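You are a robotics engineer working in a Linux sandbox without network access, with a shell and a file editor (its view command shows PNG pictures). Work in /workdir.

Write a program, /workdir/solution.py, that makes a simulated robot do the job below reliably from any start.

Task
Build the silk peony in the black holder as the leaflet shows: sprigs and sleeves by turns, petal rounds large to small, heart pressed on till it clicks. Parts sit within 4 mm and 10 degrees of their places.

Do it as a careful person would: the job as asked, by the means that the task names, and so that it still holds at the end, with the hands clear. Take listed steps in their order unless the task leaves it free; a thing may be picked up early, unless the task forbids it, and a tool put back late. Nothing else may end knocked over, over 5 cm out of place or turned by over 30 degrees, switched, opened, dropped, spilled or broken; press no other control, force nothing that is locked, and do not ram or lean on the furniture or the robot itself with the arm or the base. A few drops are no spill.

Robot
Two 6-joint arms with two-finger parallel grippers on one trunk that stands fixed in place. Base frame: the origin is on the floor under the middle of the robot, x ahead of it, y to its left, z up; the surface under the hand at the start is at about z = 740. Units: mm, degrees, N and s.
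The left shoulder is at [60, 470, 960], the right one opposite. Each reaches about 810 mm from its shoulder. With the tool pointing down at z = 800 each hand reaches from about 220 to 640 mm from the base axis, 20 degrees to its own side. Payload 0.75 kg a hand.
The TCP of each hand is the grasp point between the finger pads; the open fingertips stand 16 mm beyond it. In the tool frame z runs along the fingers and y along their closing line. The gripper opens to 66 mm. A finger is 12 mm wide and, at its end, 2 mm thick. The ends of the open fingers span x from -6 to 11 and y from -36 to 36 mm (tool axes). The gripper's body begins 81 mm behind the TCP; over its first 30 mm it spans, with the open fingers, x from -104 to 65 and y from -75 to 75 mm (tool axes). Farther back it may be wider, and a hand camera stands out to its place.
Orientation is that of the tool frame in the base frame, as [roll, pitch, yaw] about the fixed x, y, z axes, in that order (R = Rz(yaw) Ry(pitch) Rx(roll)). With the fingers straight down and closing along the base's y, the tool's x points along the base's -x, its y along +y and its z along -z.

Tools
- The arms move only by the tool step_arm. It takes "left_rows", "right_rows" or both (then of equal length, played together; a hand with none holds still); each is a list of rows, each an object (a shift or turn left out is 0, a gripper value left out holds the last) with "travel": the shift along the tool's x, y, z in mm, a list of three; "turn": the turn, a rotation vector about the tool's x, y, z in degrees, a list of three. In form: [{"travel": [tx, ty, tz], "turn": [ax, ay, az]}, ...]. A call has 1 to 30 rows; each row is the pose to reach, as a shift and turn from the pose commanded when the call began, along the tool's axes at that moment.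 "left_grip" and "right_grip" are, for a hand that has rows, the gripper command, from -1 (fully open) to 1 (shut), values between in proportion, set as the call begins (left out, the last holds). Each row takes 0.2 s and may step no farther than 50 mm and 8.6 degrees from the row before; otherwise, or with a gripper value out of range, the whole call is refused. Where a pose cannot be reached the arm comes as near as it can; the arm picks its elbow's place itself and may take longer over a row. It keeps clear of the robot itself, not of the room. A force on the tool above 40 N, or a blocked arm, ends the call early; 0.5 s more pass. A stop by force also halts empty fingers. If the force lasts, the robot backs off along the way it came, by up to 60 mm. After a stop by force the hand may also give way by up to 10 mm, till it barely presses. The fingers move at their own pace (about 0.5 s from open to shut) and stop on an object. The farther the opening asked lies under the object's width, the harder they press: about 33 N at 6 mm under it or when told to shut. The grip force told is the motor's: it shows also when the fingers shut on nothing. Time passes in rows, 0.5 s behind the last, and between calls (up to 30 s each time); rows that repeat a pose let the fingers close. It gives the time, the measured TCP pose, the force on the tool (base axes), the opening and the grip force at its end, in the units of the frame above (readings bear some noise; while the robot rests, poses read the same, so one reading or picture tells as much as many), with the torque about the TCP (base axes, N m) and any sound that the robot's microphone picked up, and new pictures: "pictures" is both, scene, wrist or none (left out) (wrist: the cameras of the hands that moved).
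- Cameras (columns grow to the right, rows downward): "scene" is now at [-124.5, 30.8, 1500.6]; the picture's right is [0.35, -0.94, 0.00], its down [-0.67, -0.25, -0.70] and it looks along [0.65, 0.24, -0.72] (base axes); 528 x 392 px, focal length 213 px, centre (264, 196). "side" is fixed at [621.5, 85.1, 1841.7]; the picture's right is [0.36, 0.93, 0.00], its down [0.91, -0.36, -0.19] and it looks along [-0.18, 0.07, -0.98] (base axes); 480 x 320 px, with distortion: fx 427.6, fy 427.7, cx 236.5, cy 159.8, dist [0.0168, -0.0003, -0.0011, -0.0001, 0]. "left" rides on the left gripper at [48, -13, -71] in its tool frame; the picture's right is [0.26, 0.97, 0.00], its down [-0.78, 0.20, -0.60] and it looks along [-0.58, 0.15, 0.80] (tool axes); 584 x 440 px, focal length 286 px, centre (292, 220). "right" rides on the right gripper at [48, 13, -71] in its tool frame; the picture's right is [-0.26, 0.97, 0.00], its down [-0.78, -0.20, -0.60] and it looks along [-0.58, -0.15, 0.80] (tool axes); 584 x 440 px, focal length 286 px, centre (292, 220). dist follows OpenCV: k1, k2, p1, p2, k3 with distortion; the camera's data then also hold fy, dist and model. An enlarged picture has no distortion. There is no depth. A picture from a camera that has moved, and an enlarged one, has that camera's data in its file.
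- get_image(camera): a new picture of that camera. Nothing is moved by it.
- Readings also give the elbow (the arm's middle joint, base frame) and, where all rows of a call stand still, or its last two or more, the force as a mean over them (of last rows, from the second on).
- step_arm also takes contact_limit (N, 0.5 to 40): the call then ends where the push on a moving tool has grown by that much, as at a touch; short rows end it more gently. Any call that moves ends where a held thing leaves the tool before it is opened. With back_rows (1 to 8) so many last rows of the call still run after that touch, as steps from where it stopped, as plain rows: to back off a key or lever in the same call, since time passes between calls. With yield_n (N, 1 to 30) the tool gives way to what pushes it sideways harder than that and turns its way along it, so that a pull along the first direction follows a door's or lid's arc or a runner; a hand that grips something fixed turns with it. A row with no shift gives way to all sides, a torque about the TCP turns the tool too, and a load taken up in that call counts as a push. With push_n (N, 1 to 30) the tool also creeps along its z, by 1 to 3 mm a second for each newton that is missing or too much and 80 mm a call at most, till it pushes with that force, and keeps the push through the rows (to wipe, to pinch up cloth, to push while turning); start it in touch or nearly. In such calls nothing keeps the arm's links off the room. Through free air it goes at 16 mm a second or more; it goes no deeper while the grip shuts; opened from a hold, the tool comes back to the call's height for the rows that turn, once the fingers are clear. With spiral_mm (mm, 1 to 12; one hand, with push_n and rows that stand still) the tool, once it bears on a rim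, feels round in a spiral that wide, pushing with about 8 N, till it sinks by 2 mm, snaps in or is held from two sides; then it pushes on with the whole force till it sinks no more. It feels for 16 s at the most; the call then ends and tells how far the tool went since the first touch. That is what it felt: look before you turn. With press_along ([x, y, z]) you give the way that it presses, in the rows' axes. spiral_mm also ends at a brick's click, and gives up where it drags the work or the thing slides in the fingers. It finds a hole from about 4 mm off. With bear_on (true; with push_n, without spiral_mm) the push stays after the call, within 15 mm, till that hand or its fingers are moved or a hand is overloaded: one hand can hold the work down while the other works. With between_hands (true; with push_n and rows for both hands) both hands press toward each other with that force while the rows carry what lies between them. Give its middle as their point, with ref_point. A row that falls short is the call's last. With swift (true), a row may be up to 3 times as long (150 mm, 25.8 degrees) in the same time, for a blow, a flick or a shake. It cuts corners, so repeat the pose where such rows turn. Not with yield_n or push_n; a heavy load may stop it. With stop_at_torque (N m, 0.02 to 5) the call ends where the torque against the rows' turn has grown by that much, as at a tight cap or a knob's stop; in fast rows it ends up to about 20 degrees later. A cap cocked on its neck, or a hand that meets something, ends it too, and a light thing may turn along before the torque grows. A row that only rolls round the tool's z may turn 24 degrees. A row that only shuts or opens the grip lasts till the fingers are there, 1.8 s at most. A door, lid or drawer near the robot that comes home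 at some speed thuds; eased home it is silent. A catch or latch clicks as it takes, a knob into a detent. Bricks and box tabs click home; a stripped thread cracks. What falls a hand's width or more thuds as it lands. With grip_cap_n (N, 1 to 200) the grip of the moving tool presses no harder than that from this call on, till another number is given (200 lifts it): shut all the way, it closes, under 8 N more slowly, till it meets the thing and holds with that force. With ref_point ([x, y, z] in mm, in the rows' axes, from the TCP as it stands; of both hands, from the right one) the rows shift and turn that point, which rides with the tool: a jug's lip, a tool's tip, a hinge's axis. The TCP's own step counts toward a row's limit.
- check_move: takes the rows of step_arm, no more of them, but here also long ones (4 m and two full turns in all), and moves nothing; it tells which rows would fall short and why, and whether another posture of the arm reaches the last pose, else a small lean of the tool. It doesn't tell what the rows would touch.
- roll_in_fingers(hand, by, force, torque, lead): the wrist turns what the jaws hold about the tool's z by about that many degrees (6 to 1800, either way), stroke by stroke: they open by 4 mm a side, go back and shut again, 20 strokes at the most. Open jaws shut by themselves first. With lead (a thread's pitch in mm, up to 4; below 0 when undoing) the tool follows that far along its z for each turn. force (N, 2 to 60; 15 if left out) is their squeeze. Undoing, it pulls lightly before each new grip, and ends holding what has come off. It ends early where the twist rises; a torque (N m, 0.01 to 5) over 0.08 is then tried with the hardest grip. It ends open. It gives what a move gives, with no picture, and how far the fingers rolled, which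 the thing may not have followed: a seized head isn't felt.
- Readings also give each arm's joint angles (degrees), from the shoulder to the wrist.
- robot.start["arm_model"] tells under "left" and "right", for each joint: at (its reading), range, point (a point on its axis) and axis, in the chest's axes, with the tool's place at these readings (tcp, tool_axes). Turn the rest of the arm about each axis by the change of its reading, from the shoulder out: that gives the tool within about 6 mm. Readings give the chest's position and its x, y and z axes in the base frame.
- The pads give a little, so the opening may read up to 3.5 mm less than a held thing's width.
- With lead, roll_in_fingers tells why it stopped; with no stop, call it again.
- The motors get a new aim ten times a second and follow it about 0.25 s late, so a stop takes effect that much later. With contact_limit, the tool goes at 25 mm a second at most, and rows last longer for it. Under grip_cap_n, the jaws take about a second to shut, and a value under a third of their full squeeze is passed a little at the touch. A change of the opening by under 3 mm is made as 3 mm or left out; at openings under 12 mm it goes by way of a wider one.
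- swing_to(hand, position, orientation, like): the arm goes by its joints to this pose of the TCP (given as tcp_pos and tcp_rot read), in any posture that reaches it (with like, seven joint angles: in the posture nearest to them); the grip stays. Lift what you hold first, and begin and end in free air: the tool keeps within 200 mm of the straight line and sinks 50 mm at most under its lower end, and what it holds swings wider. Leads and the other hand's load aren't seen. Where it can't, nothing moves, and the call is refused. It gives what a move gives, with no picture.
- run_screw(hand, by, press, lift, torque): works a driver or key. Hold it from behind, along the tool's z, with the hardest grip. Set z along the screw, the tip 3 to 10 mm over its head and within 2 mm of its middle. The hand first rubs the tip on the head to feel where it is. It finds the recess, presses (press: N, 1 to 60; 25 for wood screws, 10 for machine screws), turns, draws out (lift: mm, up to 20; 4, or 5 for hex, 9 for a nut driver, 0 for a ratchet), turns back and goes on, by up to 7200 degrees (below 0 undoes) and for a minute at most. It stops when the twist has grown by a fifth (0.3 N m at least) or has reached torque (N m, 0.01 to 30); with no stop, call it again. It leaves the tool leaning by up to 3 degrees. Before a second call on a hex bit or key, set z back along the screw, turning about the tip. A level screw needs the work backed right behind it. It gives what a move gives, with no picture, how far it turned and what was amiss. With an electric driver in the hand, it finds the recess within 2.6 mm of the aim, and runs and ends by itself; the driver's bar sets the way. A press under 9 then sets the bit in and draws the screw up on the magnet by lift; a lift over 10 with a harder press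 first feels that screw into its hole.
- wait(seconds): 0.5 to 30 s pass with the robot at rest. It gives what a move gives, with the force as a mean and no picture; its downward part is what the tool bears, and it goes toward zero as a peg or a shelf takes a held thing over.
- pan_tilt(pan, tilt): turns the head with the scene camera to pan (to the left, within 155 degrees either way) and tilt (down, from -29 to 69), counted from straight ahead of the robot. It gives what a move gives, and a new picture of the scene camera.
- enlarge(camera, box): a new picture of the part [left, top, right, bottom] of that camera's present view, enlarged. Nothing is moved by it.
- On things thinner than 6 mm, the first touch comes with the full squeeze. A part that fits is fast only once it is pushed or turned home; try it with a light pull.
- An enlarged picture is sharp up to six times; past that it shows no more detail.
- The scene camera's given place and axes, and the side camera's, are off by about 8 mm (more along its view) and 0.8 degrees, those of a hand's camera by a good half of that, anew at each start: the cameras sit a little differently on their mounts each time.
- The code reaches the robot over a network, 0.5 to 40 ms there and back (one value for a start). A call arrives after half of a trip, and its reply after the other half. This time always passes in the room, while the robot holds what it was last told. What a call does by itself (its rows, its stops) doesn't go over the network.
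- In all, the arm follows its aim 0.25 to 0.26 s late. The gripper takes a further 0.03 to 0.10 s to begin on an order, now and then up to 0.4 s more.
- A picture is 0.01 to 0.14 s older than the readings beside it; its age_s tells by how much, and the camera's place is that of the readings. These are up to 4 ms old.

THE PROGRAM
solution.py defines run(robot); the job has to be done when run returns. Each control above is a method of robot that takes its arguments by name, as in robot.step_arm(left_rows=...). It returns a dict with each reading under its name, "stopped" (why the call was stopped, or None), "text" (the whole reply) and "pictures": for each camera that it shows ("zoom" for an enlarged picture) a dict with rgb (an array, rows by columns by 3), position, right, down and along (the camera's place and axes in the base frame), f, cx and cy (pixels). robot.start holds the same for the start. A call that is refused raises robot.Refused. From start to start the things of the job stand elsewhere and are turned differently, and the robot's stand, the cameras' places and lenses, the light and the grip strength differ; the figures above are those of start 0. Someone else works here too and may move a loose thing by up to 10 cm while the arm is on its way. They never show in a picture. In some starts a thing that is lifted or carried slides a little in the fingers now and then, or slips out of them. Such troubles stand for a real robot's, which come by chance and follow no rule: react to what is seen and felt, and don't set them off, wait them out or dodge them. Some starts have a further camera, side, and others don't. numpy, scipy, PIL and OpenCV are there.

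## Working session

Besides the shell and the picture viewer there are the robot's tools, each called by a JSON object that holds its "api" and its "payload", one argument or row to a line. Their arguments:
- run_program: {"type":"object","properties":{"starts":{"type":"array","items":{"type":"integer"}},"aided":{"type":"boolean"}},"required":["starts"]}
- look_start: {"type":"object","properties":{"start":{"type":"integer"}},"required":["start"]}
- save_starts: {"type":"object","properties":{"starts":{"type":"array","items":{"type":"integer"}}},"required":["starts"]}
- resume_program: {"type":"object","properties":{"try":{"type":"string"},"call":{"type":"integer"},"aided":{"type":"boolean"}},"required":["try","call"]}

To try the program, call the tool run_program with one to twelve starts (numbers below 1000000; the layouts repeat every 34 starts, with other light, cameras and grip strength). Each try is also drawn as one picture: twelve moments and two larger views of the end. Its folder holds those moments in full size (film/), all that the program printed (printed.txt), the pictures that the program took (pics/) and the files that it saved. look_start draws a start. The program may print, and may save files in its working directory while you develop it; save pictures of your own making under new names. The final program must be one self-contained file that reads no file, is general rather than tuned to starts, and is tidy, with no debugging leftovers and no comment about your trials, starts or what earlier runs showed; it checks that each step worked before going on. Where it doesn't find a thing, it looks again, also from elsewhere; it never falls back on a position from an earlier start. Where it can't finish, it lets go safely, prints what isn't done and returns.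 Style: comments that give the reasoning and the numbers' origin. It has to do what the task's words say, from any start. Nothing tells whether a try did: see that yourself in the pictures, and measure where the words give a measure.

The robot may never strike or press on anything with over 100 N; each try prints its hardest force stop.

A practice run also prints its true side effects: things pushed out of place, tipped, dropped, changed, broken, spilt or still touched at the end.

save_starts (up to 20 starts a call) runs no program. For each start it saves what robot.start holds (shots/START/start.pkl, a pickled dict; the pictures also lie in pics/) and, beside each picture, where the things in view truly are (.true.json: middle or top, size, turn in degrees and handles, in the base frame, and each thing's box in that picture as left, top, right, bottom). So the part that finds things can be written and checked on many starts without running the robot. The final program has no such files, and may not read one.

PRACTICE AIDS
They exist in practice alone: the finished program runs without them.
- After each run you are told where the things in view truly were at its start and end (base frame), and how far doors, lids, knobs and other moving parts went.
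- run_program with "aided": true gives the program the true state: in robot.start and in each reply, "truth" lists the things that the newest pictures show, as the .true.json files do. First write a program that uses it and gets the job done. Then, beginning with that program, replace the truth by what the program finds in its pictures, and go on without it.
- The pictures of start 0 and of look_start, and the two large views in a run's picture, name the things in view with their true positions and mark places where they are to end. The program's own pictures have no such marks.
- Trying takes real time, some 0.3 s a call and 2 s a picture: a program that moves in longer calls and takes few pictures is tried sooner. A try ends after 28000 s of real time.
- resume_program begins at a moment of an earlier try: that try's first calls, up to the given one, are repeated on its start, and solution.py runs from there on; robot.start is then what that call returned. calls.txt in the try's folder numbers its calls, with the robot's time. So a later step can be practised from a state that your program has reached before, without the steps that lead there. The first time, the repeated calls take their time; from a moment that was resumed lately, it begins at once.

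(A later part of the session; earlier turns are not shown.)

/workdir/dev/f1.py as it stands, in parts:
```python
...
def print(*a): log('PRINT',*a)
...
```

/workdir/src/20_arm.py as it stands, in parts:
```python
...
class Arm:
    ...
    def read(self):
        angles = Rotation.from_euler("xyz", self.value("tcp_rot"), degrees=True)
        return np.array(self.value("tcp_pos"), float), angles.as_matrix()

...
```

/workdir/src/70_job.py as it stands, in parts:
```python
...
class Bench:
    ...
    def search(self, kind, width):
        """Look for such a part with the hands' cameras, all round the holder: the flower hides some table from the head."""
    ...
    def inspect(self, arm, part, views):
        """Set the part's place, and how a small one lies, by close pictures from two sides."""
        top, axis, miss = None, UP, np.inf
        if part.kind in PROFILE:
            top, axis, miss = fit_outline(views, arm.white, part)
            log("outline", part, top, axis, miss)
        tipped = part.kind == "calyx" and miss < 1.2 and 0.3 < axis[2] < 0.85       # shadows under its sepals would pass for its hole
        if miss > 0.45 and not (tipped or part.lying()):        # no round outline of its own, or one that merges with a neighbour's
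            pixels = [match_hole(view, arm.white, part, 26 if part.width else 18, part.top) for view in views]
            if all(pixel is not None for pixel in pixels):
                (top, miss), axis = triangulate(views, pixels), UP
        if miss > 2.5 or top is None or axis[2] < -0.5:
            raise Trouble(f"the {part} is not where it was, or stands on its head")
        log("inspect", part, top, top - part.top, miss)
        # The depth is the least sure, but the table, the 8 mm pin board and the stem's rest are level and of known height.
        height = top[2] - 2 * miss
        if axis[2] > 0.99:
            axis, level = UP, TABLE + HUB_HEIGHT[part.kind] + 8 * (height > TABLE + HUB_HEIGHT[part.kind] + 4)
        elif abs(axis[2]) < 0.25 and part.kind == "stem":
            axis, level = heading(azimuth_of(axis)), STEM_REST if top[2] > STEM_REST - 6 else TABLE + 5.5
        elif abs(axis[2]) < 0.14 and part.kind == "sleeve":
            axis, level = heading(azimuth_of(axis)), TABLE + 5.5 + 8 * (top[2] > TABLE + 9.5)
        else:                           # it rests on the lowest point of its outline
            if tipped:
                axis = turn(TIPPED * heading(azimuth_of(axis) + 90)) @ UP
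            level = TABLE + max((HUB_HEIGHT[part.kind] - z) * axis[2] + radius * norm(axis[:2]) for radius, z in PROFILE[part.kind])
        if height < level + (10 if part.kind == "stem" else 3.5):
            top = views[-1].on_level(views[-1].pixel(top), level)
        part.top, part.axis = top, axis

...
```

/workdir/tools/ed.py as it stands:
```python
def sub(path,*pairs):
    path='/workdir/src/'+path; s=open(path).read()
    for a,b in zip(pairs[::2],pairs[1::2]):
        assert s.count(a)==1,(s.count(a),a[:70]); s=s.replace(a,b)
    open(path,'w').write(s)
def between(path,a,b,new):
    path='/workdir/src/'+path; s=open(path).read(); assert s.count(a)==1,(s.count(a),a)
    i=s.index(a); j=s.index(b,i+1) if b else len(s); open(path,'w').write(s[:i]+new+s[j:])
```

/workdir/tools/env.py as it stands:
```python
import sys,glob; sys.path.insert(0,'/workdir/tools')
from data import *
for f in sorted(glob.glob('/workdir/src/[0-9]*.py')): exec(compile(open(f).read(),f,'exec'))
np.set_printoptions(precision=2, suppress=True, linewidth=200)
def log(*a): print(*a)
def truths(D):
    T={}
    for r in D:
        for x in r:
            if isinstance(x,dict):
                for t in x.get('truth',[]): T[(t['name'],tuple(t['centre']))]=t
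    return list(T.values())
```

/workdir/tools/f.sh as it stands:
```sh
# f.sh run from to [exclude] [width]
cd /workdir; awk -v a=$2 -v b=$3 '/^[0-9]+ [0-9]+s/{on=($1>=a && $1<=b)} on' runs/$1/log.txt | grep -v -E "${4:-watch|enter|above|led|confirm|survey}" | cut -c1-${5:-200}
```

```bash
cd /workdir; cat src/80_flower.py
```

```text
# ---------------------------------------------------------------- the flower

HOVER = 50      # this far above the tip, a camera level with the tip sees into a hub from 14 degrees below


class Florist(Bench):
    """The left hand threads, since the holder stands on its side; the right hand's camera guides it."""

    def __init__(self, robot):
        super().__init__(robot)
        self.ring = None                # top of the holder's bore
        self.leaves = None              # direction of the last sprig's leaves

    def mouth(self):
        """Where the next part has to go in."""
        return self.tip if self.done else self.ring

    def rims(self):
        """Height of the highest thing on the wire."""
        return max([top for _, _, top in self.flower()[1:]], default=SEATS[0])

    def depth(self, part, grasp):
        """How far the part is led in; it slides the rest."""
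        if part.kind == "stem":         # the fingers stay 28 mm over the holder
            return 24
        if grasp.width > 15:            # fingers outside the part would wedge in the cup below as they open: 12 mm over its rim
            return TIP - self.rims() + (PAD - grasp.foot) @ grasp.up - 12
        return min(TIP - SEATS[self.done - 1] - 4, 85)      # the wire stays 10 mm off the gripper's body

    def over(self, height):
        """From the mouth to the part, at this height of its way down. Over a far holder that way slants, to save reach."""
        slant = np.clip((reach("left", self.tip) - 625) / HOVER, 0, 0.33) if self.done else 0      # more would turn the elbow back
        return height * UP - slant * max(height - 10, 0) * self.left.outward(self.tip)

    def threading_pose(self, part, grasp, bend, staggered):
        """Yaw and axes with which the left hand can lead the part in, its elbow and wrist bent by that much at least."""
        out = azimuth_of(self.left.outward(self.tip))
        yaws = out + np.array(sorted(range(-180, 180, 15), key=abs))
        if part.kind == "sprig" and staggered and self.leaves is not None:      # the leaflet turns each sprig by 60 degrees
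            yaws = grasp.yaw + self.leaves + 60 - part.yaw + np.array([0, 180])
        # A round's hub has 6 degrees of play on the wire. Some is spent on reach where the hand cannot lean more in the cup.
        cramped = bend < 35 and grasp.tilt == STEEPEST.get(part.width)
        for askew, yaw in itertools.product((0, 4.5) if cramped else (0,), yaws):
            axes = grasp.upright(yaw, askew)
            ends = (self.left.solve(self.mouth() + self.over(height) - axes @ grasp.foot, axes) for height in (HOVER + 10, 10, -self.depth(part, grasp)))
            if all(joints is not None and min(joints[2] + 6, joints[4] + 10) > bend and abs(joints[[3, 5]]).max() < 190 - bend for joints in ends):
                return yaw, axes
        return None

    def threading_grasp(self, part, staggered=False):
        """The best way for the left hand to take the part where it stands and thread it; None if there is none."""
        if part.kind == "calyx" and part.lying():
            return None
        grasps = list(itertools.islice(self.grasps(self.left, part, self.heights(part)), 150))
        for bend, grasp in itertools.product((42, 31), grasps):
            if self.threading_pose(part, grasp, bend, staggered):
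                return grasp
        return None

    def at_turn(self, part):
        """The scene as it will be when the last part of this kind is wanted."""
        turns, later = {step: done for done, step in enumerate(STEPS)}, copy.copy(self)
        later.done, later.margin = turns[part.kind, part.width], 4      # parts are put down up to 4 mm off the aim
        later.parts = [other for other in self.parts if turns.get((other.kind, other.width), later.done) >= later.done]
        return later

    def set_aside(self, part, arms, apart=lambda moved: True):
        """Move a part out of the shared patch: to the right, or to where the left hand will get it at its turn."""
        later = self.at_turn(part)
        return self.relocate(part, lambda moved: apart(moved) and (reach("left", moved.top) > SPAN > reach("right", moved.top) + 100
                                                                   or later.threading_grasp(moved)), arms, False)

    def clear_round(self, part, within):
        """Set aside the nearest small part that is within so many mm of this one, if that can help to take this one."""
        near = sorted((other for other in self.parts if other is not part and part.distance(other) < within
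                       and other.kind in ("sleeve", "calyx", "stamen", "heart")), key=part.distance)
        return (near and any(next(self.grasps(arm, part, self.heights(part, *near)), None) for arm in self.arms)
                and any(self.set_aside(other, self.arms, lambda moved: part.distance(moved) > 70) for other in near))

    def unblock(self, part):
        """One move that helps a part which cannot be fetched at its turn. False if there is none.

        Parts only ever go from the right to the shared patch and on to the left, so this comes to an end."""
        if not any(next(self.grasps(arm, part, self.heights(part)), None) for arm in self.arms):
            return 0 < part.width < 122 and self.draw_near(part) or self.clear_round(part, 70)
        if self.set_aside(part, [self.left]):
            return True
        later = self.at_turn(part)
        crowd = sorted((other for other in later.parts if shared(other.top) and other.kind != "holder"), key=lambda other: other.top[0] + other.top[1] / 2)
        if next(later.grasps(self.right, part, later.heights(part)), None) and any(self.set_aside(other, [self.left]) for other in crowd):
            return True
        return not self.threading_grasp(part) and self.relocate(part, self.threading_grasp)

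    def prepare(self):
        """Move what the growing flower would put out of reach, while the table's middle is still open."""
        def blocked(part):
            later = self.at_turn(part)
            return not (later.threading_grasp(part) or later.relocation(part, later.threading_grasp))

        for _ in range(20):
            parts = sorted((part for part in self.parts if part.kind not in ("holder", "stem")), key=lambda part: reach("left", part.top))
            if not any(blocked(part) and not log("blocked", part) and self.unblock(part) for part in parts):
                break

    def lift_off(self, width):
        """Put such a round back on the table if it has slipped into the flower's cup. False if it cannot be had there."""
        if not width or width in OUTSIDE:
            return False
        part = Part("round", at_height(self.tip, self.rims()), width=width)
        view = self.scene_view(part.top, 180)
        if (pixel := match_hole(view, self.white, part, 55, part.top)) is None:
            return False
        part.top = view.on_level(pixel, part.top[2])
        log("fallen", part.top, part.top - self.tip)
        for arm in self.arms:           # the fingers go into the cup, so only the wire is in their way
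            if grasp := next(self.grasps(arm, part, self.room.heights(self.flower()[:1])), None):
                self.parts.append(part)
                self.take(arm, part, grasp)
                self.set_down()
                return True
        return False

    def fetch(self, kind, width):
        """Get such a part into the left hand, clearing it and bringing it within reach as needed."""
        if not self.find(kind, width) and not self.lift_off(width):
            self.search(kind, width)
        for _ in range(8):
            parts = sorted(self.find(kind, width), key=lambda part: reach("left", part.top))
            if not any(map(self.advance, parts)) and not any(map(self.unblock, parts)):
                break
            if self.held:
                return
        raise Trouble(f"the {Part(kind, UP, width=width)} " + ("cannot be reached" if parts else "is not in sight"))

    def advance(self, part):
        """One move toward having the part in the left hand. False if there is none."""
        if part.kind == "sprig" and self.clear_round(part, 9):
            return True                 # it may have stood on a leaf
        for staggered in (True, False) if part.kind == "sprig" else (False,):
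            if grasp := self.threading_grasp(part, staggered):
                self.take(self.left, part, grasp)
                return True
            if self.relocate(part, lambda moved: self.threading_grasp(moved, staggered)):
                return True
        return False

    def lane(self):
        """Points round the way from the waiting part to the mouth."""
        return np.concatenate([circle(self.mouth() + self.over(height), 14, 8) for height in np.linspace(-10, HOVER + 8, 7)])

    def watch_poses(self):
        """Two postures of the right arm, up to 80 degrees apart, whose camera has the mouth and the part in clear view."""
        arm, room_at, mouth, found = self.right, self.room_for(self.right), self.mouth(), {}
        # It looks down into the bore, and among the anthers; else up into the hub, as far as the rims leave the tip in sight.
        rise = {"stem": 180, "stamen": 100, "heart": 100}.get(self.held[1].kind, -20 if self.rims() < TIP - 20 else 0)
        for azimuth in range(10, 130, 5):
            for distance, tilt, swing in itertools.product((205, 230, 260, 300), (78, 66), (0, -12, 12, -22, 22)):
                axes = lean(azimuth + swing, tilt - np.degrees(np.arctan2(max(rise, 0), distance)))
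                eye = mouth + rise * UP - distance * heading(azimuth)
                joints = arm.solve(eye - axes @ arm.camera_on_hand(arm.errors)[0], axes)
                if (joints is not None and joints[1] < 62 and joints[2] > 32 and joints[4] > 20     # a stretched arm sticks
                        and arm.sees(joints, self.lane(), 8) and room_at(joints)[0] > 30):
                    found[azimuth] = joints, distance
                    break
        pairs = [(a, b) for a, b in itertools.combinations(found, 2) if b - a >= 35]
        if not pairs:
            raise Trouble("the right hand finds no place to watch from")
        random = np.random.default_rng(self.setbacks)
        pair = min(pairs, key=lambda pair: abs(pair[1] - pair[0] - 80) + sum(found[a][1] for a in pair) / 4 + 30 * self.setbacks * random.uniform())
        log("watch", [(a, found[a][1]) for a in pair])
        return sorted((found[a][0] for a in pair), key=lambda joints: norm(joints - arm.joints()))

    def sight(self):
        """Where the left hand has to bring its grasp's foot, for the part to meet the mouth.

        Both are in the same pictures, so the watching camera's own errors cancel."""
        _, part, grasp = self.held
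        arm, mouth, views, feet, mouths, ends = self.right, self.mouth(), [], [], [], []
        arm.set_opening(66)
        for joints in self.watch_poses():
            self.travel(arm, joints)
            for _ in range(4):          # a rising arm ends up to 35 mm low
                miss = arm.approach(np.zeros(3), *true_chain(arm.side, joints, arm.errors)[:2])
                log("watching", miss, arm.sees(arm.joints(), self.lane()))
                if norm(miss) < 12 and arm.sees(arm.joints(), self.lane()):
                    break
            feet.append(foot := self.left.point(grasp.foot))        # the waiting arm creeps by a millimetre or two
            views.append(view := arm.look((mouth + foot) / 2, 130 if self.setbacks else 110))
            mouths.append(find_end(view, arm.white, "wire", mouth, 12) if self.done else
                          match_hole(view, arm.white, Part("holder", mouth), 15, mouth))
            ends.append(find_end(view, arm.white, part.kind, foot, 15) if part.kind in ENDS else
                        match_hole(view, arm.white, part, 26, foot))
            dump("foot", foot, mouth, str(part))
        if any(pixel is None for pixel in mouths):
            raise Trouble(f"the place for the {part} is not in sight")
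        if any(pixel is None for pixel in ends):
            raise Trouble(f"the underside of the {part} is not in sight")
        seen, seen_miss = triangulate(views, mouths)
        for view, pixel, foot in zip(views, mouths, feet):
            view.place = seen - view.ray(pixel) * norm(seen - view.place) - foot
        offset, miss = triangulate(views, ends)
        log("sight", part, "mouth", seen - mouth, round(seen_miss, 2), "end", offset, round(miss, 2))
        if miss > 1 or seen_miss > 6:
            raise Trouble(f"the two views of the {part} disagree")
        self.tip = at_height(seen, TIP)
        if part.kind == "stem":
            self.ring = at_height(seen, mouth[2])
        return seen - offset

    def sink(self, offset, aim, by, axes=None):
        """Lower the left hand's command by so much and steer its point offset over aim. Gives what that then lacks to aim."""
        self.left.approach(offset, at_height(aim, self.left.point(offset)[2] - max(by, 0)), axes, pace=4)
        return aim - self.left.point(offset)

    def line_up(self, offset, aim, axes, tolerance):
        """Come down to just above aim, and straight over it."""
        for height in (34, 22, 14, 9, 6, 4):
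            self.sink(offset, aim + self.over(height), self.left.point(offset)[2] - aim[2] - height, axes if height > 10 else None)
        lack = aim - self.left.point(offset)
        for count in range(14):
            if norm(lack[:2]) < tolerance and lack[2] > -3:
                break
            lack = self.sink(offset, aim, min(-lack[2] - 1.5, 0.8))
        log("above", count, lack)
        return lack

    def enter(self, foot, aim, axes):
        """Bring the foot 4 mm past aim. False if it came to rest there instead."""
        # The 2.2 mm tip finds the 5 mm hole from 1.4 mm off, as the stem finds the bore; most of that is kept for errors of sight.
        lack = self.line_up(foot, aim, axes, 0.45)
        for _ in range(int((12 - lack[2]) / 2.5) + 1):      # the joints' friction alone may hold the hand back by 7 mm
            lack = self.sink(foot, aim, 2.5)
            log("enter", lack, self.left.value("wrist_force"))
            if lack[2] > 4:
                return norm(lack[:2]) < 3       # else it has slid down beside the wire
        return False

    def thread(self):
        """Lead the held stem into the holder, or the held part onto the wire, and let go."""
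        arm, part, grasp = self.held
        poses = (self.threading_pose(part, grasp, bend, staggered) for staggered in (True, False) for bend in (40, 29, 22))
        yaw, axes = next(filter(None, poses), (None, None))
        if yaw is None:
            raise Trouble(f"the {part} cannot be held over its place")
        self.travel(arm, arm.solve(self.mouth() + self.over(HOVER + 10) - axes @ grasp.foot, axes))
        for height in (HOVER + 3, HOVER):
            arm.approach(grasp.foot, self.mouth() + self.over(height), axes)
        aim, self.link.clicked = self.sight(), False
        if part.kind != "heart":        # the left hand will come down to where the right one stands
            self.park(self.right)
        if not self.enter(grasp.foot, aim, axes) and not self.link.clicked:
            arm.leave(HOVER * UP)
            raise Trouble(f"the {part} did not go in")
        # The stem has play in the holder and stays as it is nudged; each part that is led down draws it upright again.
        aim, self.tip = aim + (self.ring - self.tip) * [1, 1, 0], at_height(self.ring, TIP)
        depth, lack = self.depth(part, grasp), aim - arm.point(grasp.foot)
        for _ in range(int(depth / 12) + 2):
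            if lack[2] < depth - 3 or norm(lack[:2]) > 2:
                lack = self.sink(grasp.foot, aim, min(depth - lack[2] - 1, 12))
        log("led", depth, aim - arm.point(grasp.foot))
        if part.kind == "sprig":
            self.leaves = part.yaw + yaw - grasp.yaw
        if part.kind == "heart":
            self.press(grasp.foot, aim, axes)
        self.done += 1
        if part.kind == "stem":
            self.let_go(grasp.opening, 30 * UP - 70 * heading(yaw))
        else:
            self.let_go(grasp.width + (6 if grasp.width > 15 else 8), (TIP + 40 - arm.point(PAD)[2]) * UP)

    def seated(self, count):
        """Whether the scene camera shows a hub, not the bare wire, where the last of so many parts belongs."""
        top = self.ring + (self.tip - self.ring) * (SEATS[count - 1] - self.ring[2]) / (TIP - self.ring[2])
        view = self.scene_view(top, 140)
        line = top + np.arange(-12, 12, 0.5)[:, None] * unit(np.cross(top - view.place, UP))
        # Hubs are green or gold and 11 mm wide or more, the wire is 4; all round them has more blue.
        width = 0.5 * (ndimage.map_coordinates(Colours(view.rgb, self.white).blue, view.pixel(line).T[::-1], order=1) < -0.12).sum()
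        log("confirm", STEPS[count - 1], width)
        return width > 8

    def confirm(self):
        """The last part must be seen in its place; else that step counts as undone."""
        self.park_both()
        if not self.seated(self.done):
            self.done -= 1
            raise Trouble(f"the {STEPS[self.done][0]} is not in its place")

    def petals_shown(self):
        """The share of the watching camera's picture of the tip that the petals fill."""
        return Colours(self.right.look(self.tip, 105).rgb, self.right.white)["pink"].mean()

    def press(self, foot, aim, axes):
        """Push the heart home, harder and harder, till it clicks.

        It catches only if it is straight, so the fingers keep hold, and the soft wrist is turned against the load."""
        arm, (tcp, turned) = self.left, self.left.command
        for _ in range(36):             # a newton a step; push fits take up to 25 N, and the robot stops at 40
            if self.link.clicked or norm(arm.value("wrist_force")) > 37:
                break
            lack = self.sink(foot, aim, 2.5, axes)
            log("press", lack, arm.value("wrist_force"), round(arm.command[0][2] - arm.read()[0][2]), turn_of(arm.pose()[1] @ axes.T))
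        # Steering could now pry it off. On the straight way back to the unloaded command, friction keeps the hand still.
        arm.shift(tcp + 4 * UP - arm.command[0], turn_of(turned @ arm.command[1].T), pace=4)
        log("eased", aim - arm.point(foot), arm.value("wrist_force"), turn_of(arm.pose()[1] @ axes.T))
        if not self.link.clicked:       # a light pull tells: a heart that is fast lifts the flower
            before, height = self.petals_shown(), arm.point(foot)[2] + 7
            for _ in range(15):
                if arm.point(foot)[2] < height:
                    arm.approach(foot, at_height(aim, arm.point(foot)[2] + 3), axes)
            log("pulled", at_height(aim, height) - arm.point(foot), self.petals_shown() - before)
            if self.petals_shown() < before + 0.03:         # 7 mm make about 0.06
                raise Trouble("the heart did not click")

    def set_down(self):
        """Put what a hand holds, if anything, on the nearest free place."""
        if self.held:
            place = self.free_place(*self.held, lambda moved: True, True)
            if place is None:
                raise Trouble(f"there is no place to put the {self.held[1]} down")
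            self.put(*place)

    def recover(self):
        """Get the hands clear and see anew how things stand."""
        if not self.holds():
            self.held = None
        for arm in self.arms:
            if not (self.held and arm is self.held[0]):
                arm.load = arm.load[:0]
                arm.set_opening(np.clip(arm.opening() + 10, 22, 66))        # it may have shut on something
            if arm.point(PAD)[2] < TABLE + 60:
                arm.leave(75 * UP)
            elif self.done and norm((arm.point(PAD) - self.tip)[:2]) < 40 and arm.point(PAD)[2] < TIP + 40:
                arm.leave((TIP + 55 - arm.point(PAD)[2]) * UP)      # up along the wire
        self.park_both()
        for arm in self.arms:
            arm.settle()
        if self.done == 1 or self.done and self.seated(self.done - 1):      # else a fallen part hides the hubs
            self.confirm()
        if self.room:
            self.survey(self.scene_views())
        if self.held:       # a new grip may do better, above all on the five-sided heart, which can sit askew in the fingers
            arm, part, _ = self.held
            if arm is self.right or (part.kind, part.width) != STEPS[self.done] or part.kind == "heart" or self.setbacks % 2 == 0:
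                self.set_down()

    def step(self):
        if not self.done:
            if not self.find("holder"):
                raise Trouble("the holder is not in sight")
            self.ring = self.find("holder")[0].top
            self.tip = at_height(self.ring, TIP)
        if not self.held:
            if not self.done:
                self.prepare()
            self.fetch(*STEPS[self.done])
        self.thread()
        self.confirm()

    def attempt(self, action):
        """Up to eight tries, each after a new look at things."""
        for self.setbacks in range(8):
            try:
                if self.setbacks:
                    self.recover()
                return action()
            except (Trouble, self.robot.Refused) as trouble:
                log("TROUBLE", trouble)
                last = trouble
        raise Trouble(last)

    def give_up(self):
        """Put down what is held and take the hands away, as far as that still works."""
        for action in (self.recover, self.set_down, self.park_both):
            try:
                action()
            except (Trouble, self.robot.Refused) as trouble:
                print(f"While letting go: {trouble}.")


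def run(robot):
    florist = Florist(robot)
    try:
        florist.attempt(florist.calibrate)
        for _ in range(2 * len(STEPS)):     # a step that is found undone is done again, but not for ever
            florist.attempt(florist.step)
            if florist.done == len(STEPS):
                print("The peony is built, and its heart has clicked home.")
                return
        raise Trouble("parts keep coming off")
    except Trouble as trouble:
        florist.give_up()
        print(f"Not finished: {trouble}. Still to go on:", ", ".join(str(Part(kind, UP, width=width)) for kind, width in STEPS[florist.done:]))
```

```bash
cd /workdir; cat src/35_close.py; sed -n 1,110p src/30_survey.py
```

```text
# ------------------------------------------------------------ close pictures

def summit(score, cell, span):
    """The middle of the peak at cell, to a fraction of a cell."""
    near = score[cell[0] - span:cell[0] + span + 1, cell[1] - span:cell[1] + span + 1]
    return np.array(cell) - span + ndimage.center_of_mass(np.maximum(near - 0.9 * near.max(), 0))


def match_hole(view, white, part, window, middle):
    """Pixel of a dark spot in a ring of the part's colour, within window mm of middle; None if there is none.

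    The picture is drawn onto the hub's level face, where the hole is round again."""
    step = 0.25 if window < 15 else 0.4
    chart = Chart(middle - window - 18, middle + window + 18, middle[2], step)
    rgb, seen = chart.draw([view])
    colours = Colours(rgb, white, 0.3 / step)
    hole, rim = (6, 10.5) if part.kind == "holder" else (2.5, 5.2)
    ring = disc(rim / step, (hole + 0.5) / step)
    dark = mean_over(colours.light, disc((hole - 0.2) / step))
    score = mean_over(colours.light, ring) - dark
    red, blue = mean_over(colours.red, ring), mean_over(colours.blue, ring)
    if part.kind == "round":
        cup = mean_over(colours.red, disc(17 / step, 12 / step))
        fits = (blue < -0.08) & (red < cup - 0.04)
        if view.place[2] > middle[2] + 30:      # from above the cup lies all round it, and its colour tells the rounds apart
            fits &= abs(np.log((abs(cup) + 0.2) / (CUP_RED[part.width] + 0.2))) < 0.3
    elif part.kind in ("holder", "stamen"):
        fits = (blue < (-0.3 if part.kind == "stamen" else -0.12)) & (red > 0)      # glare pales the brass
    else:
        fits = (blue < -0.2) & (red < (0.05 if part.kind == "heart" else -0.15))
    # An edge or a shadow is dark on one side only; a hole is darker than every side of its ring.
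    smooth, reach = cv2.GaussianBlur(colours.light, (0, 0), 0.7 / step), (hole + rim) / 2 / step
    least = np.min([ndimage.shift(smooth, way[:2], order=0, mode="nearest") for way in circle(0, reach, 8)], 0) - dark
    fits &= (least > 0.08) & ~grown(~seen, rim / step) & (norm(chart.points - middle) < window)
    if not fits.any():
        return None
    cell = np.unravel_index(np.where(fits, score + least, 0).argmax(), chart.shape)
    return view.pixel(chart.point(summit(score, cell, int(1.5 / step))))


def find_hole(view, white, part, window):
    """Pixel of the hole in the top of a standing part; None unless the view looks well down on it."""
    if view.shows(part.top) and unit(part.top - view.place)[2] < -0.6:
        return match_hole(view, white, part, window, part.top)
    return None


# The ends that are found by their outline: radius at each height, counted from the end.
ENDS = {"wire": ((1.1, 0), (2.1, -2.5), (2.1, -4)), "stem": ((4.5, 0), (5.5, 2), (5.5, 8)),
        "stamen": ((6.5, 0), (6.5, 5)), "heart": ((6, 0), (6, 6))}


def find_end(view, white, kind, end, window):
    """Pixel of such an end, which is upright: its outline must be filled with its colour, and have none round it."""
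    step, sight, length = 0.1, end - view.place, abs(ENDS[kind][-1][1])
    span, across = np.arange(-window - 10, window + 10, step), unit(np.cross(sight, UP))
    points = end + span[:, None, None] * UP + span[:, None] * across
    colours = Colours(cv2.remap(view.rgb, view.pixel(points).astype(np.float32), None, cv2.INTER_LINEAR), white, 1.5)
    if kind in ("stamen", "heart"):
        tint = (colours["gold"] | colours["lime"]) & (colours.strength > 0.4)
    else:
        tint = np.clip(np.minimum(-colours.red, -colours.blue) / 0.15, 0, 1)
    squash = np.array([1, sight[2] / norm(sight[:2])])      # how a level circle appears on this upright plane
    outline = np.concatenate([circle(0, radius)[:, :2] * squash + [0, height] for radius, height in ENDS[kind]])
    rod = cv2.fillConvexPoly(np.zeros((161, 161), np.uint8), cv2.convexHull(np.rint(80 + outline / step).astype(np.int32)), 1) > 0
    near = abs(np.arange(-80, 81) * step)[:, None] < length
    score = mean_over(tint, np.float32(rod & near)) - mean_over(tint, np.float32(grown(rod, 1.5 / step) & ~rod & near))
    cell = np.unravel_index(np.where(norm(points - end) < window, score, 0).argmax(), score.shape)
    if score[cell] < 0.35:
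        return None
    return view.pixel(end + (span[0] + step * summit(score, cell, 5)) @ np.array([UP, across]))


def triangulate(views, pixels):
    """The point that the views show in these pixels, and how far it is from the farthest of their rays."""
    places, rays = np.array([view.place for view in views]), np.array([view.ray(pixel) for view, pixel in zip(views, pixels)])
    across = np.eye(3) - np.einsum("ki,kj->kij", rays, rays)
    point = np.linalg.solve(across.sum(0), np.einsum("kij,kj->i", across, places))
    return point, norm(np.einsum("kij,kj->ki", across, point - places)).max()


# Outlines of the small parts: radius at each height.
PROFILE = {"sleeve": ((5.5, 0), (5.5, 22)), "stem": ((4.5, 0), (5.5, 2), (5.5, 60), (4.5, 62)), "stamen": ((6.5, 0), (11.2, 14.5), (10.4, 15.8)),
           "heart": ((6, 0), (8.2, 11), (8.2, 13.4), (5.8, 15.6), (3, 16.6), (0, 17)), "calyx": ((6.5, 0), (15.5, 9.5), (6.5, 12))}


def fit_outline(views, white, part):
    """Top and axis of a small part, however it lies, from its outline in several views; and the mean miss in mm."""
    shape = np.concatenate([circle(UP * (height - HUB_HEIGHT[part.kind] / 2), radius) for radius, height in PROFILE[part.kind]])
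    middle, ways, reaches, centres = part.top - part.axis * HUB_HEIGHT[part.kind] / 2, circle(0, 1)[:, :2], [], []
    for view in views:
        colours, scale = Colours(view.rgb, white, 1.5), view.focal / view.depth(middle)
        mask = {"stamen": colours["gold"], "heart": colours["lime"] & (colours.strength > 0.4)}.get(part.kind, colours["green"])
        if part.kind == "stamen" and mask.any():        # without its paler reflection in varnished wood
            mask &= colours.strength > 0.53 * np.percentile(colours.strength[mask], 90)
        mask = ~grown(~grown(mask, 0.7 * scale), 0.7 * scale)
        if part.kind == "stem":         # without its wire
            mask &= grown(~grown(~mask, 3.5 * scale), 5 * scale)
        patches = [cells[:, ::-1] for cells in blobs(mask, 50 * scale ** 2)]
        if not patches:
            return None, None, np.inf
        pixels = min(patches, key=lambda pixels: norm(pixels.mean(0) - view.pixel(middle)))
        reaches.append((pixels @ ways.T).max(0))
        centres.append(pixels.mean(0))
    middle = triangulate(views, centres)[0]

    def misses(values):             # place, turn, and the arm's play of some 2 mm between the first view and the last
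        points, play = values[:3] + shape @ turn([*values[3:5], 0]).T, values[5:]
        return np.concatenate([((view.pixel(points + play * (view is views[0])) @ ways.T).max(0) - reach) * view.depth(middle) / view.focal
                               for view, reach in zip(views, reaches)] + [0.3 * play])

    fits = [least_squares(misses, np.r_[middle, start[:2], 0, 0, 0], loss="soft_l1", f_scale=0.4, x_scale=[1, 1, 1, 5, 5, 1, 1, 1], ftol=1e-3)
            for start in [np.ones(2), np.array([178, 1]), *circle(0, 90, 6)]]
    best = min(fits, key=lambda fit: fit.cost)
    axis = turn([*best.x[3:5], 0])[:, 2]
    if part.kind in ("sleeve", "stem") and axis @ (part.axis + 0.1 * UP) < 0:       # their ends are alike
        axis = -axis
    return best.x[:3] + axis * HUB_HEIGHT[part.kind] / 2, axis, abs(best.fun).mean()


# ------------------------------------------------------------------ the kit
# Sizes in mm, measured on the parts. Every part but the heart has a 5 mm hole through its hub.

CUP_HEIGHT = {122: 13, 112: 23, 98: 28, 84: 29, 70: 27, 56: 23, 42: 19}                 # by the round's width
CUP_RED = {122: 0.06, 112: 0.21, 98: 0.41, 84: 0.67, 70: 1.1, 56: 1.44, 42: 1.2}        # Colours.red near its hub
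HUB_HEIGHT = {"round": 7.5, "sprig": 8.5, "sleeve": 22, "calyx": 12, "stamen": 7, "heart": 16, "holder": 40, "stem": 62}
HUB_RADIUS = {"round": 6.5, "sprig": 6.5, "sleeve": 5.5, "calyx": 6.5, "stamen": 6.5, "heart": 6, "stem": 5.5}
TIPPED = 49                                     # degrees by which the calyx leans when it rests on two of its sepals
STEM_REST, TIP = TABLE + 17, TABLE + 246        # heights of the stem on its rest, and of its tip once it stands

# The leaflet's steps, as kind and width, and the height of the topmost hub after each. The stem's thick foot ends at 72 mm.
STEPS = ([("stem", 0)] + [("sprig", 0), ("sleeve", 0)] * 3 + [("calyx", 0)] + [("round", width) for width in CUP_HEIGHT]
         + [("stamen", 0), ("heart", 0)])
SEATS = TABLE + 72 + np.cumsum([0] + [HUB_HEIGHT[kind] for kind, _ in STEPS[1:]])


class Part:
    """A thing on the table. top is the upper middle of its hub, yaw the direction of its length."""

    def __init__(self, kind, top, yaw=0.0, width=0):
        self.kind, self.top, self.yaw, self.width = kind, np.array(top, float), yaw, width
        self.axis = UP

    def __str__(self):
        return f"{self.width} mm petal round" if self.width else self.kind

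    def lying(self):
        return self.axis[2] < 0.7

    def moved(self, spot, swing):
        """The same part on a spot of the table, turned by swing. What lay stays lying, but for the calyx."""
        part = Part(self.kind, spot + UP * HUB_HEIGHT[self.kind], self.yaw + swing, self.width)
        if self.lying() and self.kind != "calyx":
            part.axis = turn([0, 0, swing]) @ self.axis
            part.top = spot + UP * HUB_RADIUS[self.kind] + part.axis * HUB_HEIGHT[self.kind]
        return part

    def distance(self, other):
        """From this part's edge to the other's hub."""
        return min(norm((other.top - middle)[:2]) - radius for middle, radius, _ in self.discs())

    def discs(self):
        """What it takes up, as upright cylinders: middle, radius and height of the top."""
        top = self.top
        if self.kind == "round":
            return [(top, self.width / 2, top[2] - HUB_HEIGHT["round"] + CUP_HEIGHT[self.width])]
        if self.kind == "sprig":
            return [(top, 6.5, top[2])] + [(top + way * along * heading(self.yaw), radius, top[2] + 3) for way in (-1, 1)
                                          for along, radius in ((11, 3), (17, 6), (26, 12), (38, 16), (50, 13), (62, 7))]
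        if self.kind == "holder":
            return [(top, 30, top[2]), (top, 50, TABLE + 14)]
        radius, height = {"sleeve": (5.5, 0), "calyx": (16, 0), "stamen": (11, 9), "heart": (8, 0), "stem": (6, 174)}[self.kind]
        if self.lying():
            return [(top - self.axis * along, radius, top[2] + radius) for along in range(-height, HUB_HEIGHT[self.kind], 4)]
        return [(top, radius, top[2] + height)]


# ------------------------------------------------------------------- colours

class Colours:
    """Logarithmic brightness and colour ratios against the table's own colour, which takes out the light's cast."""

    # Hue (the angle of blue/green over red/green) from, to, and least strength of each material.
    KINDS = {"green": (-155, -116, 0.25), "lime": (-116, -92, 0.17), "gold": (-92, -65, 0.42),
             "wood": (-65, -35, 0.2), "pink": (-5, 72, 0.045)}

    def __init__(self, rgb, white, blur=1.0):
        level = np.log((cv2.GaussianBlur(rgb.astype(np.float32), (0, 0), blur) + 6) / (white + 6)).astype(np.float32)
        self.light = level[..., 1]
        self.red, self.blue = level[..., 0] - level[..., 1], level[..., 2] - level[..., 1]
        self.hue, self.strength = np.degrees(np.arctan2(self.blue, self.red)), np.hypot(self.red, self.blue)

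    def __getitem__(self, kind):
        low, high, strength = self.KINDS[kind]
        return (self.hue > low) & (self.hue < high) & (self.strength > strength)


def disc(radius, inner=-1.0):
    """A disc or ring with soft edges; radii in pixels."""
    span = np.arange(-np.ceil(radius), np.ceil(radius) + 1)
    distance = np.hypot(span[:, None], span)
    return (np.clip(radius + 0.5 - distance, 0, 1) * np.clip(distance + 0.5 - inner, 0, 1)).astype(np.float32)


def mean_over(image, kernel):
    return cv2.filter2D(image.astype(np.float32), -1, kernel / kernel.sum(), borderType=cv2.BORDER_REPLICATE)


def grown(mask, radius):
    return cv2.distanceTransform((~mask).astype(np.uint8), cv2.DIST_L2, 5) <= radius


def peaks(score, least, apart):
    """Row and column of the local maxima above least, best first."""
    found = []
    cells = np.argwhere((score > least) & (score == ndimage.maximum_filter(score, 3)))
    for cell in sorted(cells, key=lambda c: -score[tuple(c)]):
        if all(norm(cell - other) > apart for other in found):
            found.append(cell)
    return found


def blobs(mask, least):
    """The cells of each connected patch of at least so many, largest first."""
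    labels = ndimage.label(mask, np.ones((3, 3)))[0]
    found = [np.column_stack(cells) for cells in ndimage.value_indices(labels, ignore_value=0).values()]
    return sorted((cells for cells in found if len(cells) >= least), key=len, reverse=True)


class Chart:
```

```bash
cd /workdir; ls runs/060_start161/pics | head -30; python3 tools/pics.py 060_start161 4 0.6 any 15-24; cat tools/pics.py | head -40
```

```text
1012_zoom.json
1012_zoom.png
1013_zoom.json
1013_zoom.png
1014_zoom.json
1014_zoom.png
1015_zoom.json
1015_zoom.png
1016_zoom.json
1016_zoom.png
1017_zoom.json
1017_zoom.png
1018_zoom.json
1018_zoom.png
1019_zoom.json
1019_zoom.png
1020_zoom.json
1020_zoom.png
1021_zoom.json
1021_zoom.png
1024_zoom.json
1024_zoom.png
1026_zoom.json
1026_zoom.png
1030_zoom.json
1030_zoom.png
1032_zoom.json
1032_zoom.png
1049_zoom.json
1049_zoom.png
4
# usage: pics.py run cols scale camera from to [rot]
exec(open('/workdir/tools/env.py').read())
run,cols,sc,cam=sys.argv[1],int(sys.argv[2]),float(sys.argv[3]),sys.argv[4]
sel=set()
for a in sys.argv[5].split(','):
    a=[int(v) for v in a.split('-')]; sel|=set(range(a[0],a[-1]+1))
gain=float(sys.argv[6]) if len(sys.argv)>6 else 1
ims=[]
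for r in load(run):
    if r[0] in('enlarge','get_image') and r[1] in sel and cam in('any',r[2]['camera']):
        p=list(r[3]['pictures'].values())[0]; I=p['rgb']
        if p['down'][2]>0.3 and abs(p['along'][2])<.7: I=I[::-1,::-1]
        I=np.clip(I*gain,0,255).astype(np.uint8); cv2.putText(I,str(r[1]),(4,28),0,1,(255,255,0),2); ims.append(I)
sheet(ims,cols,scale=sc); print(len(ims))
```

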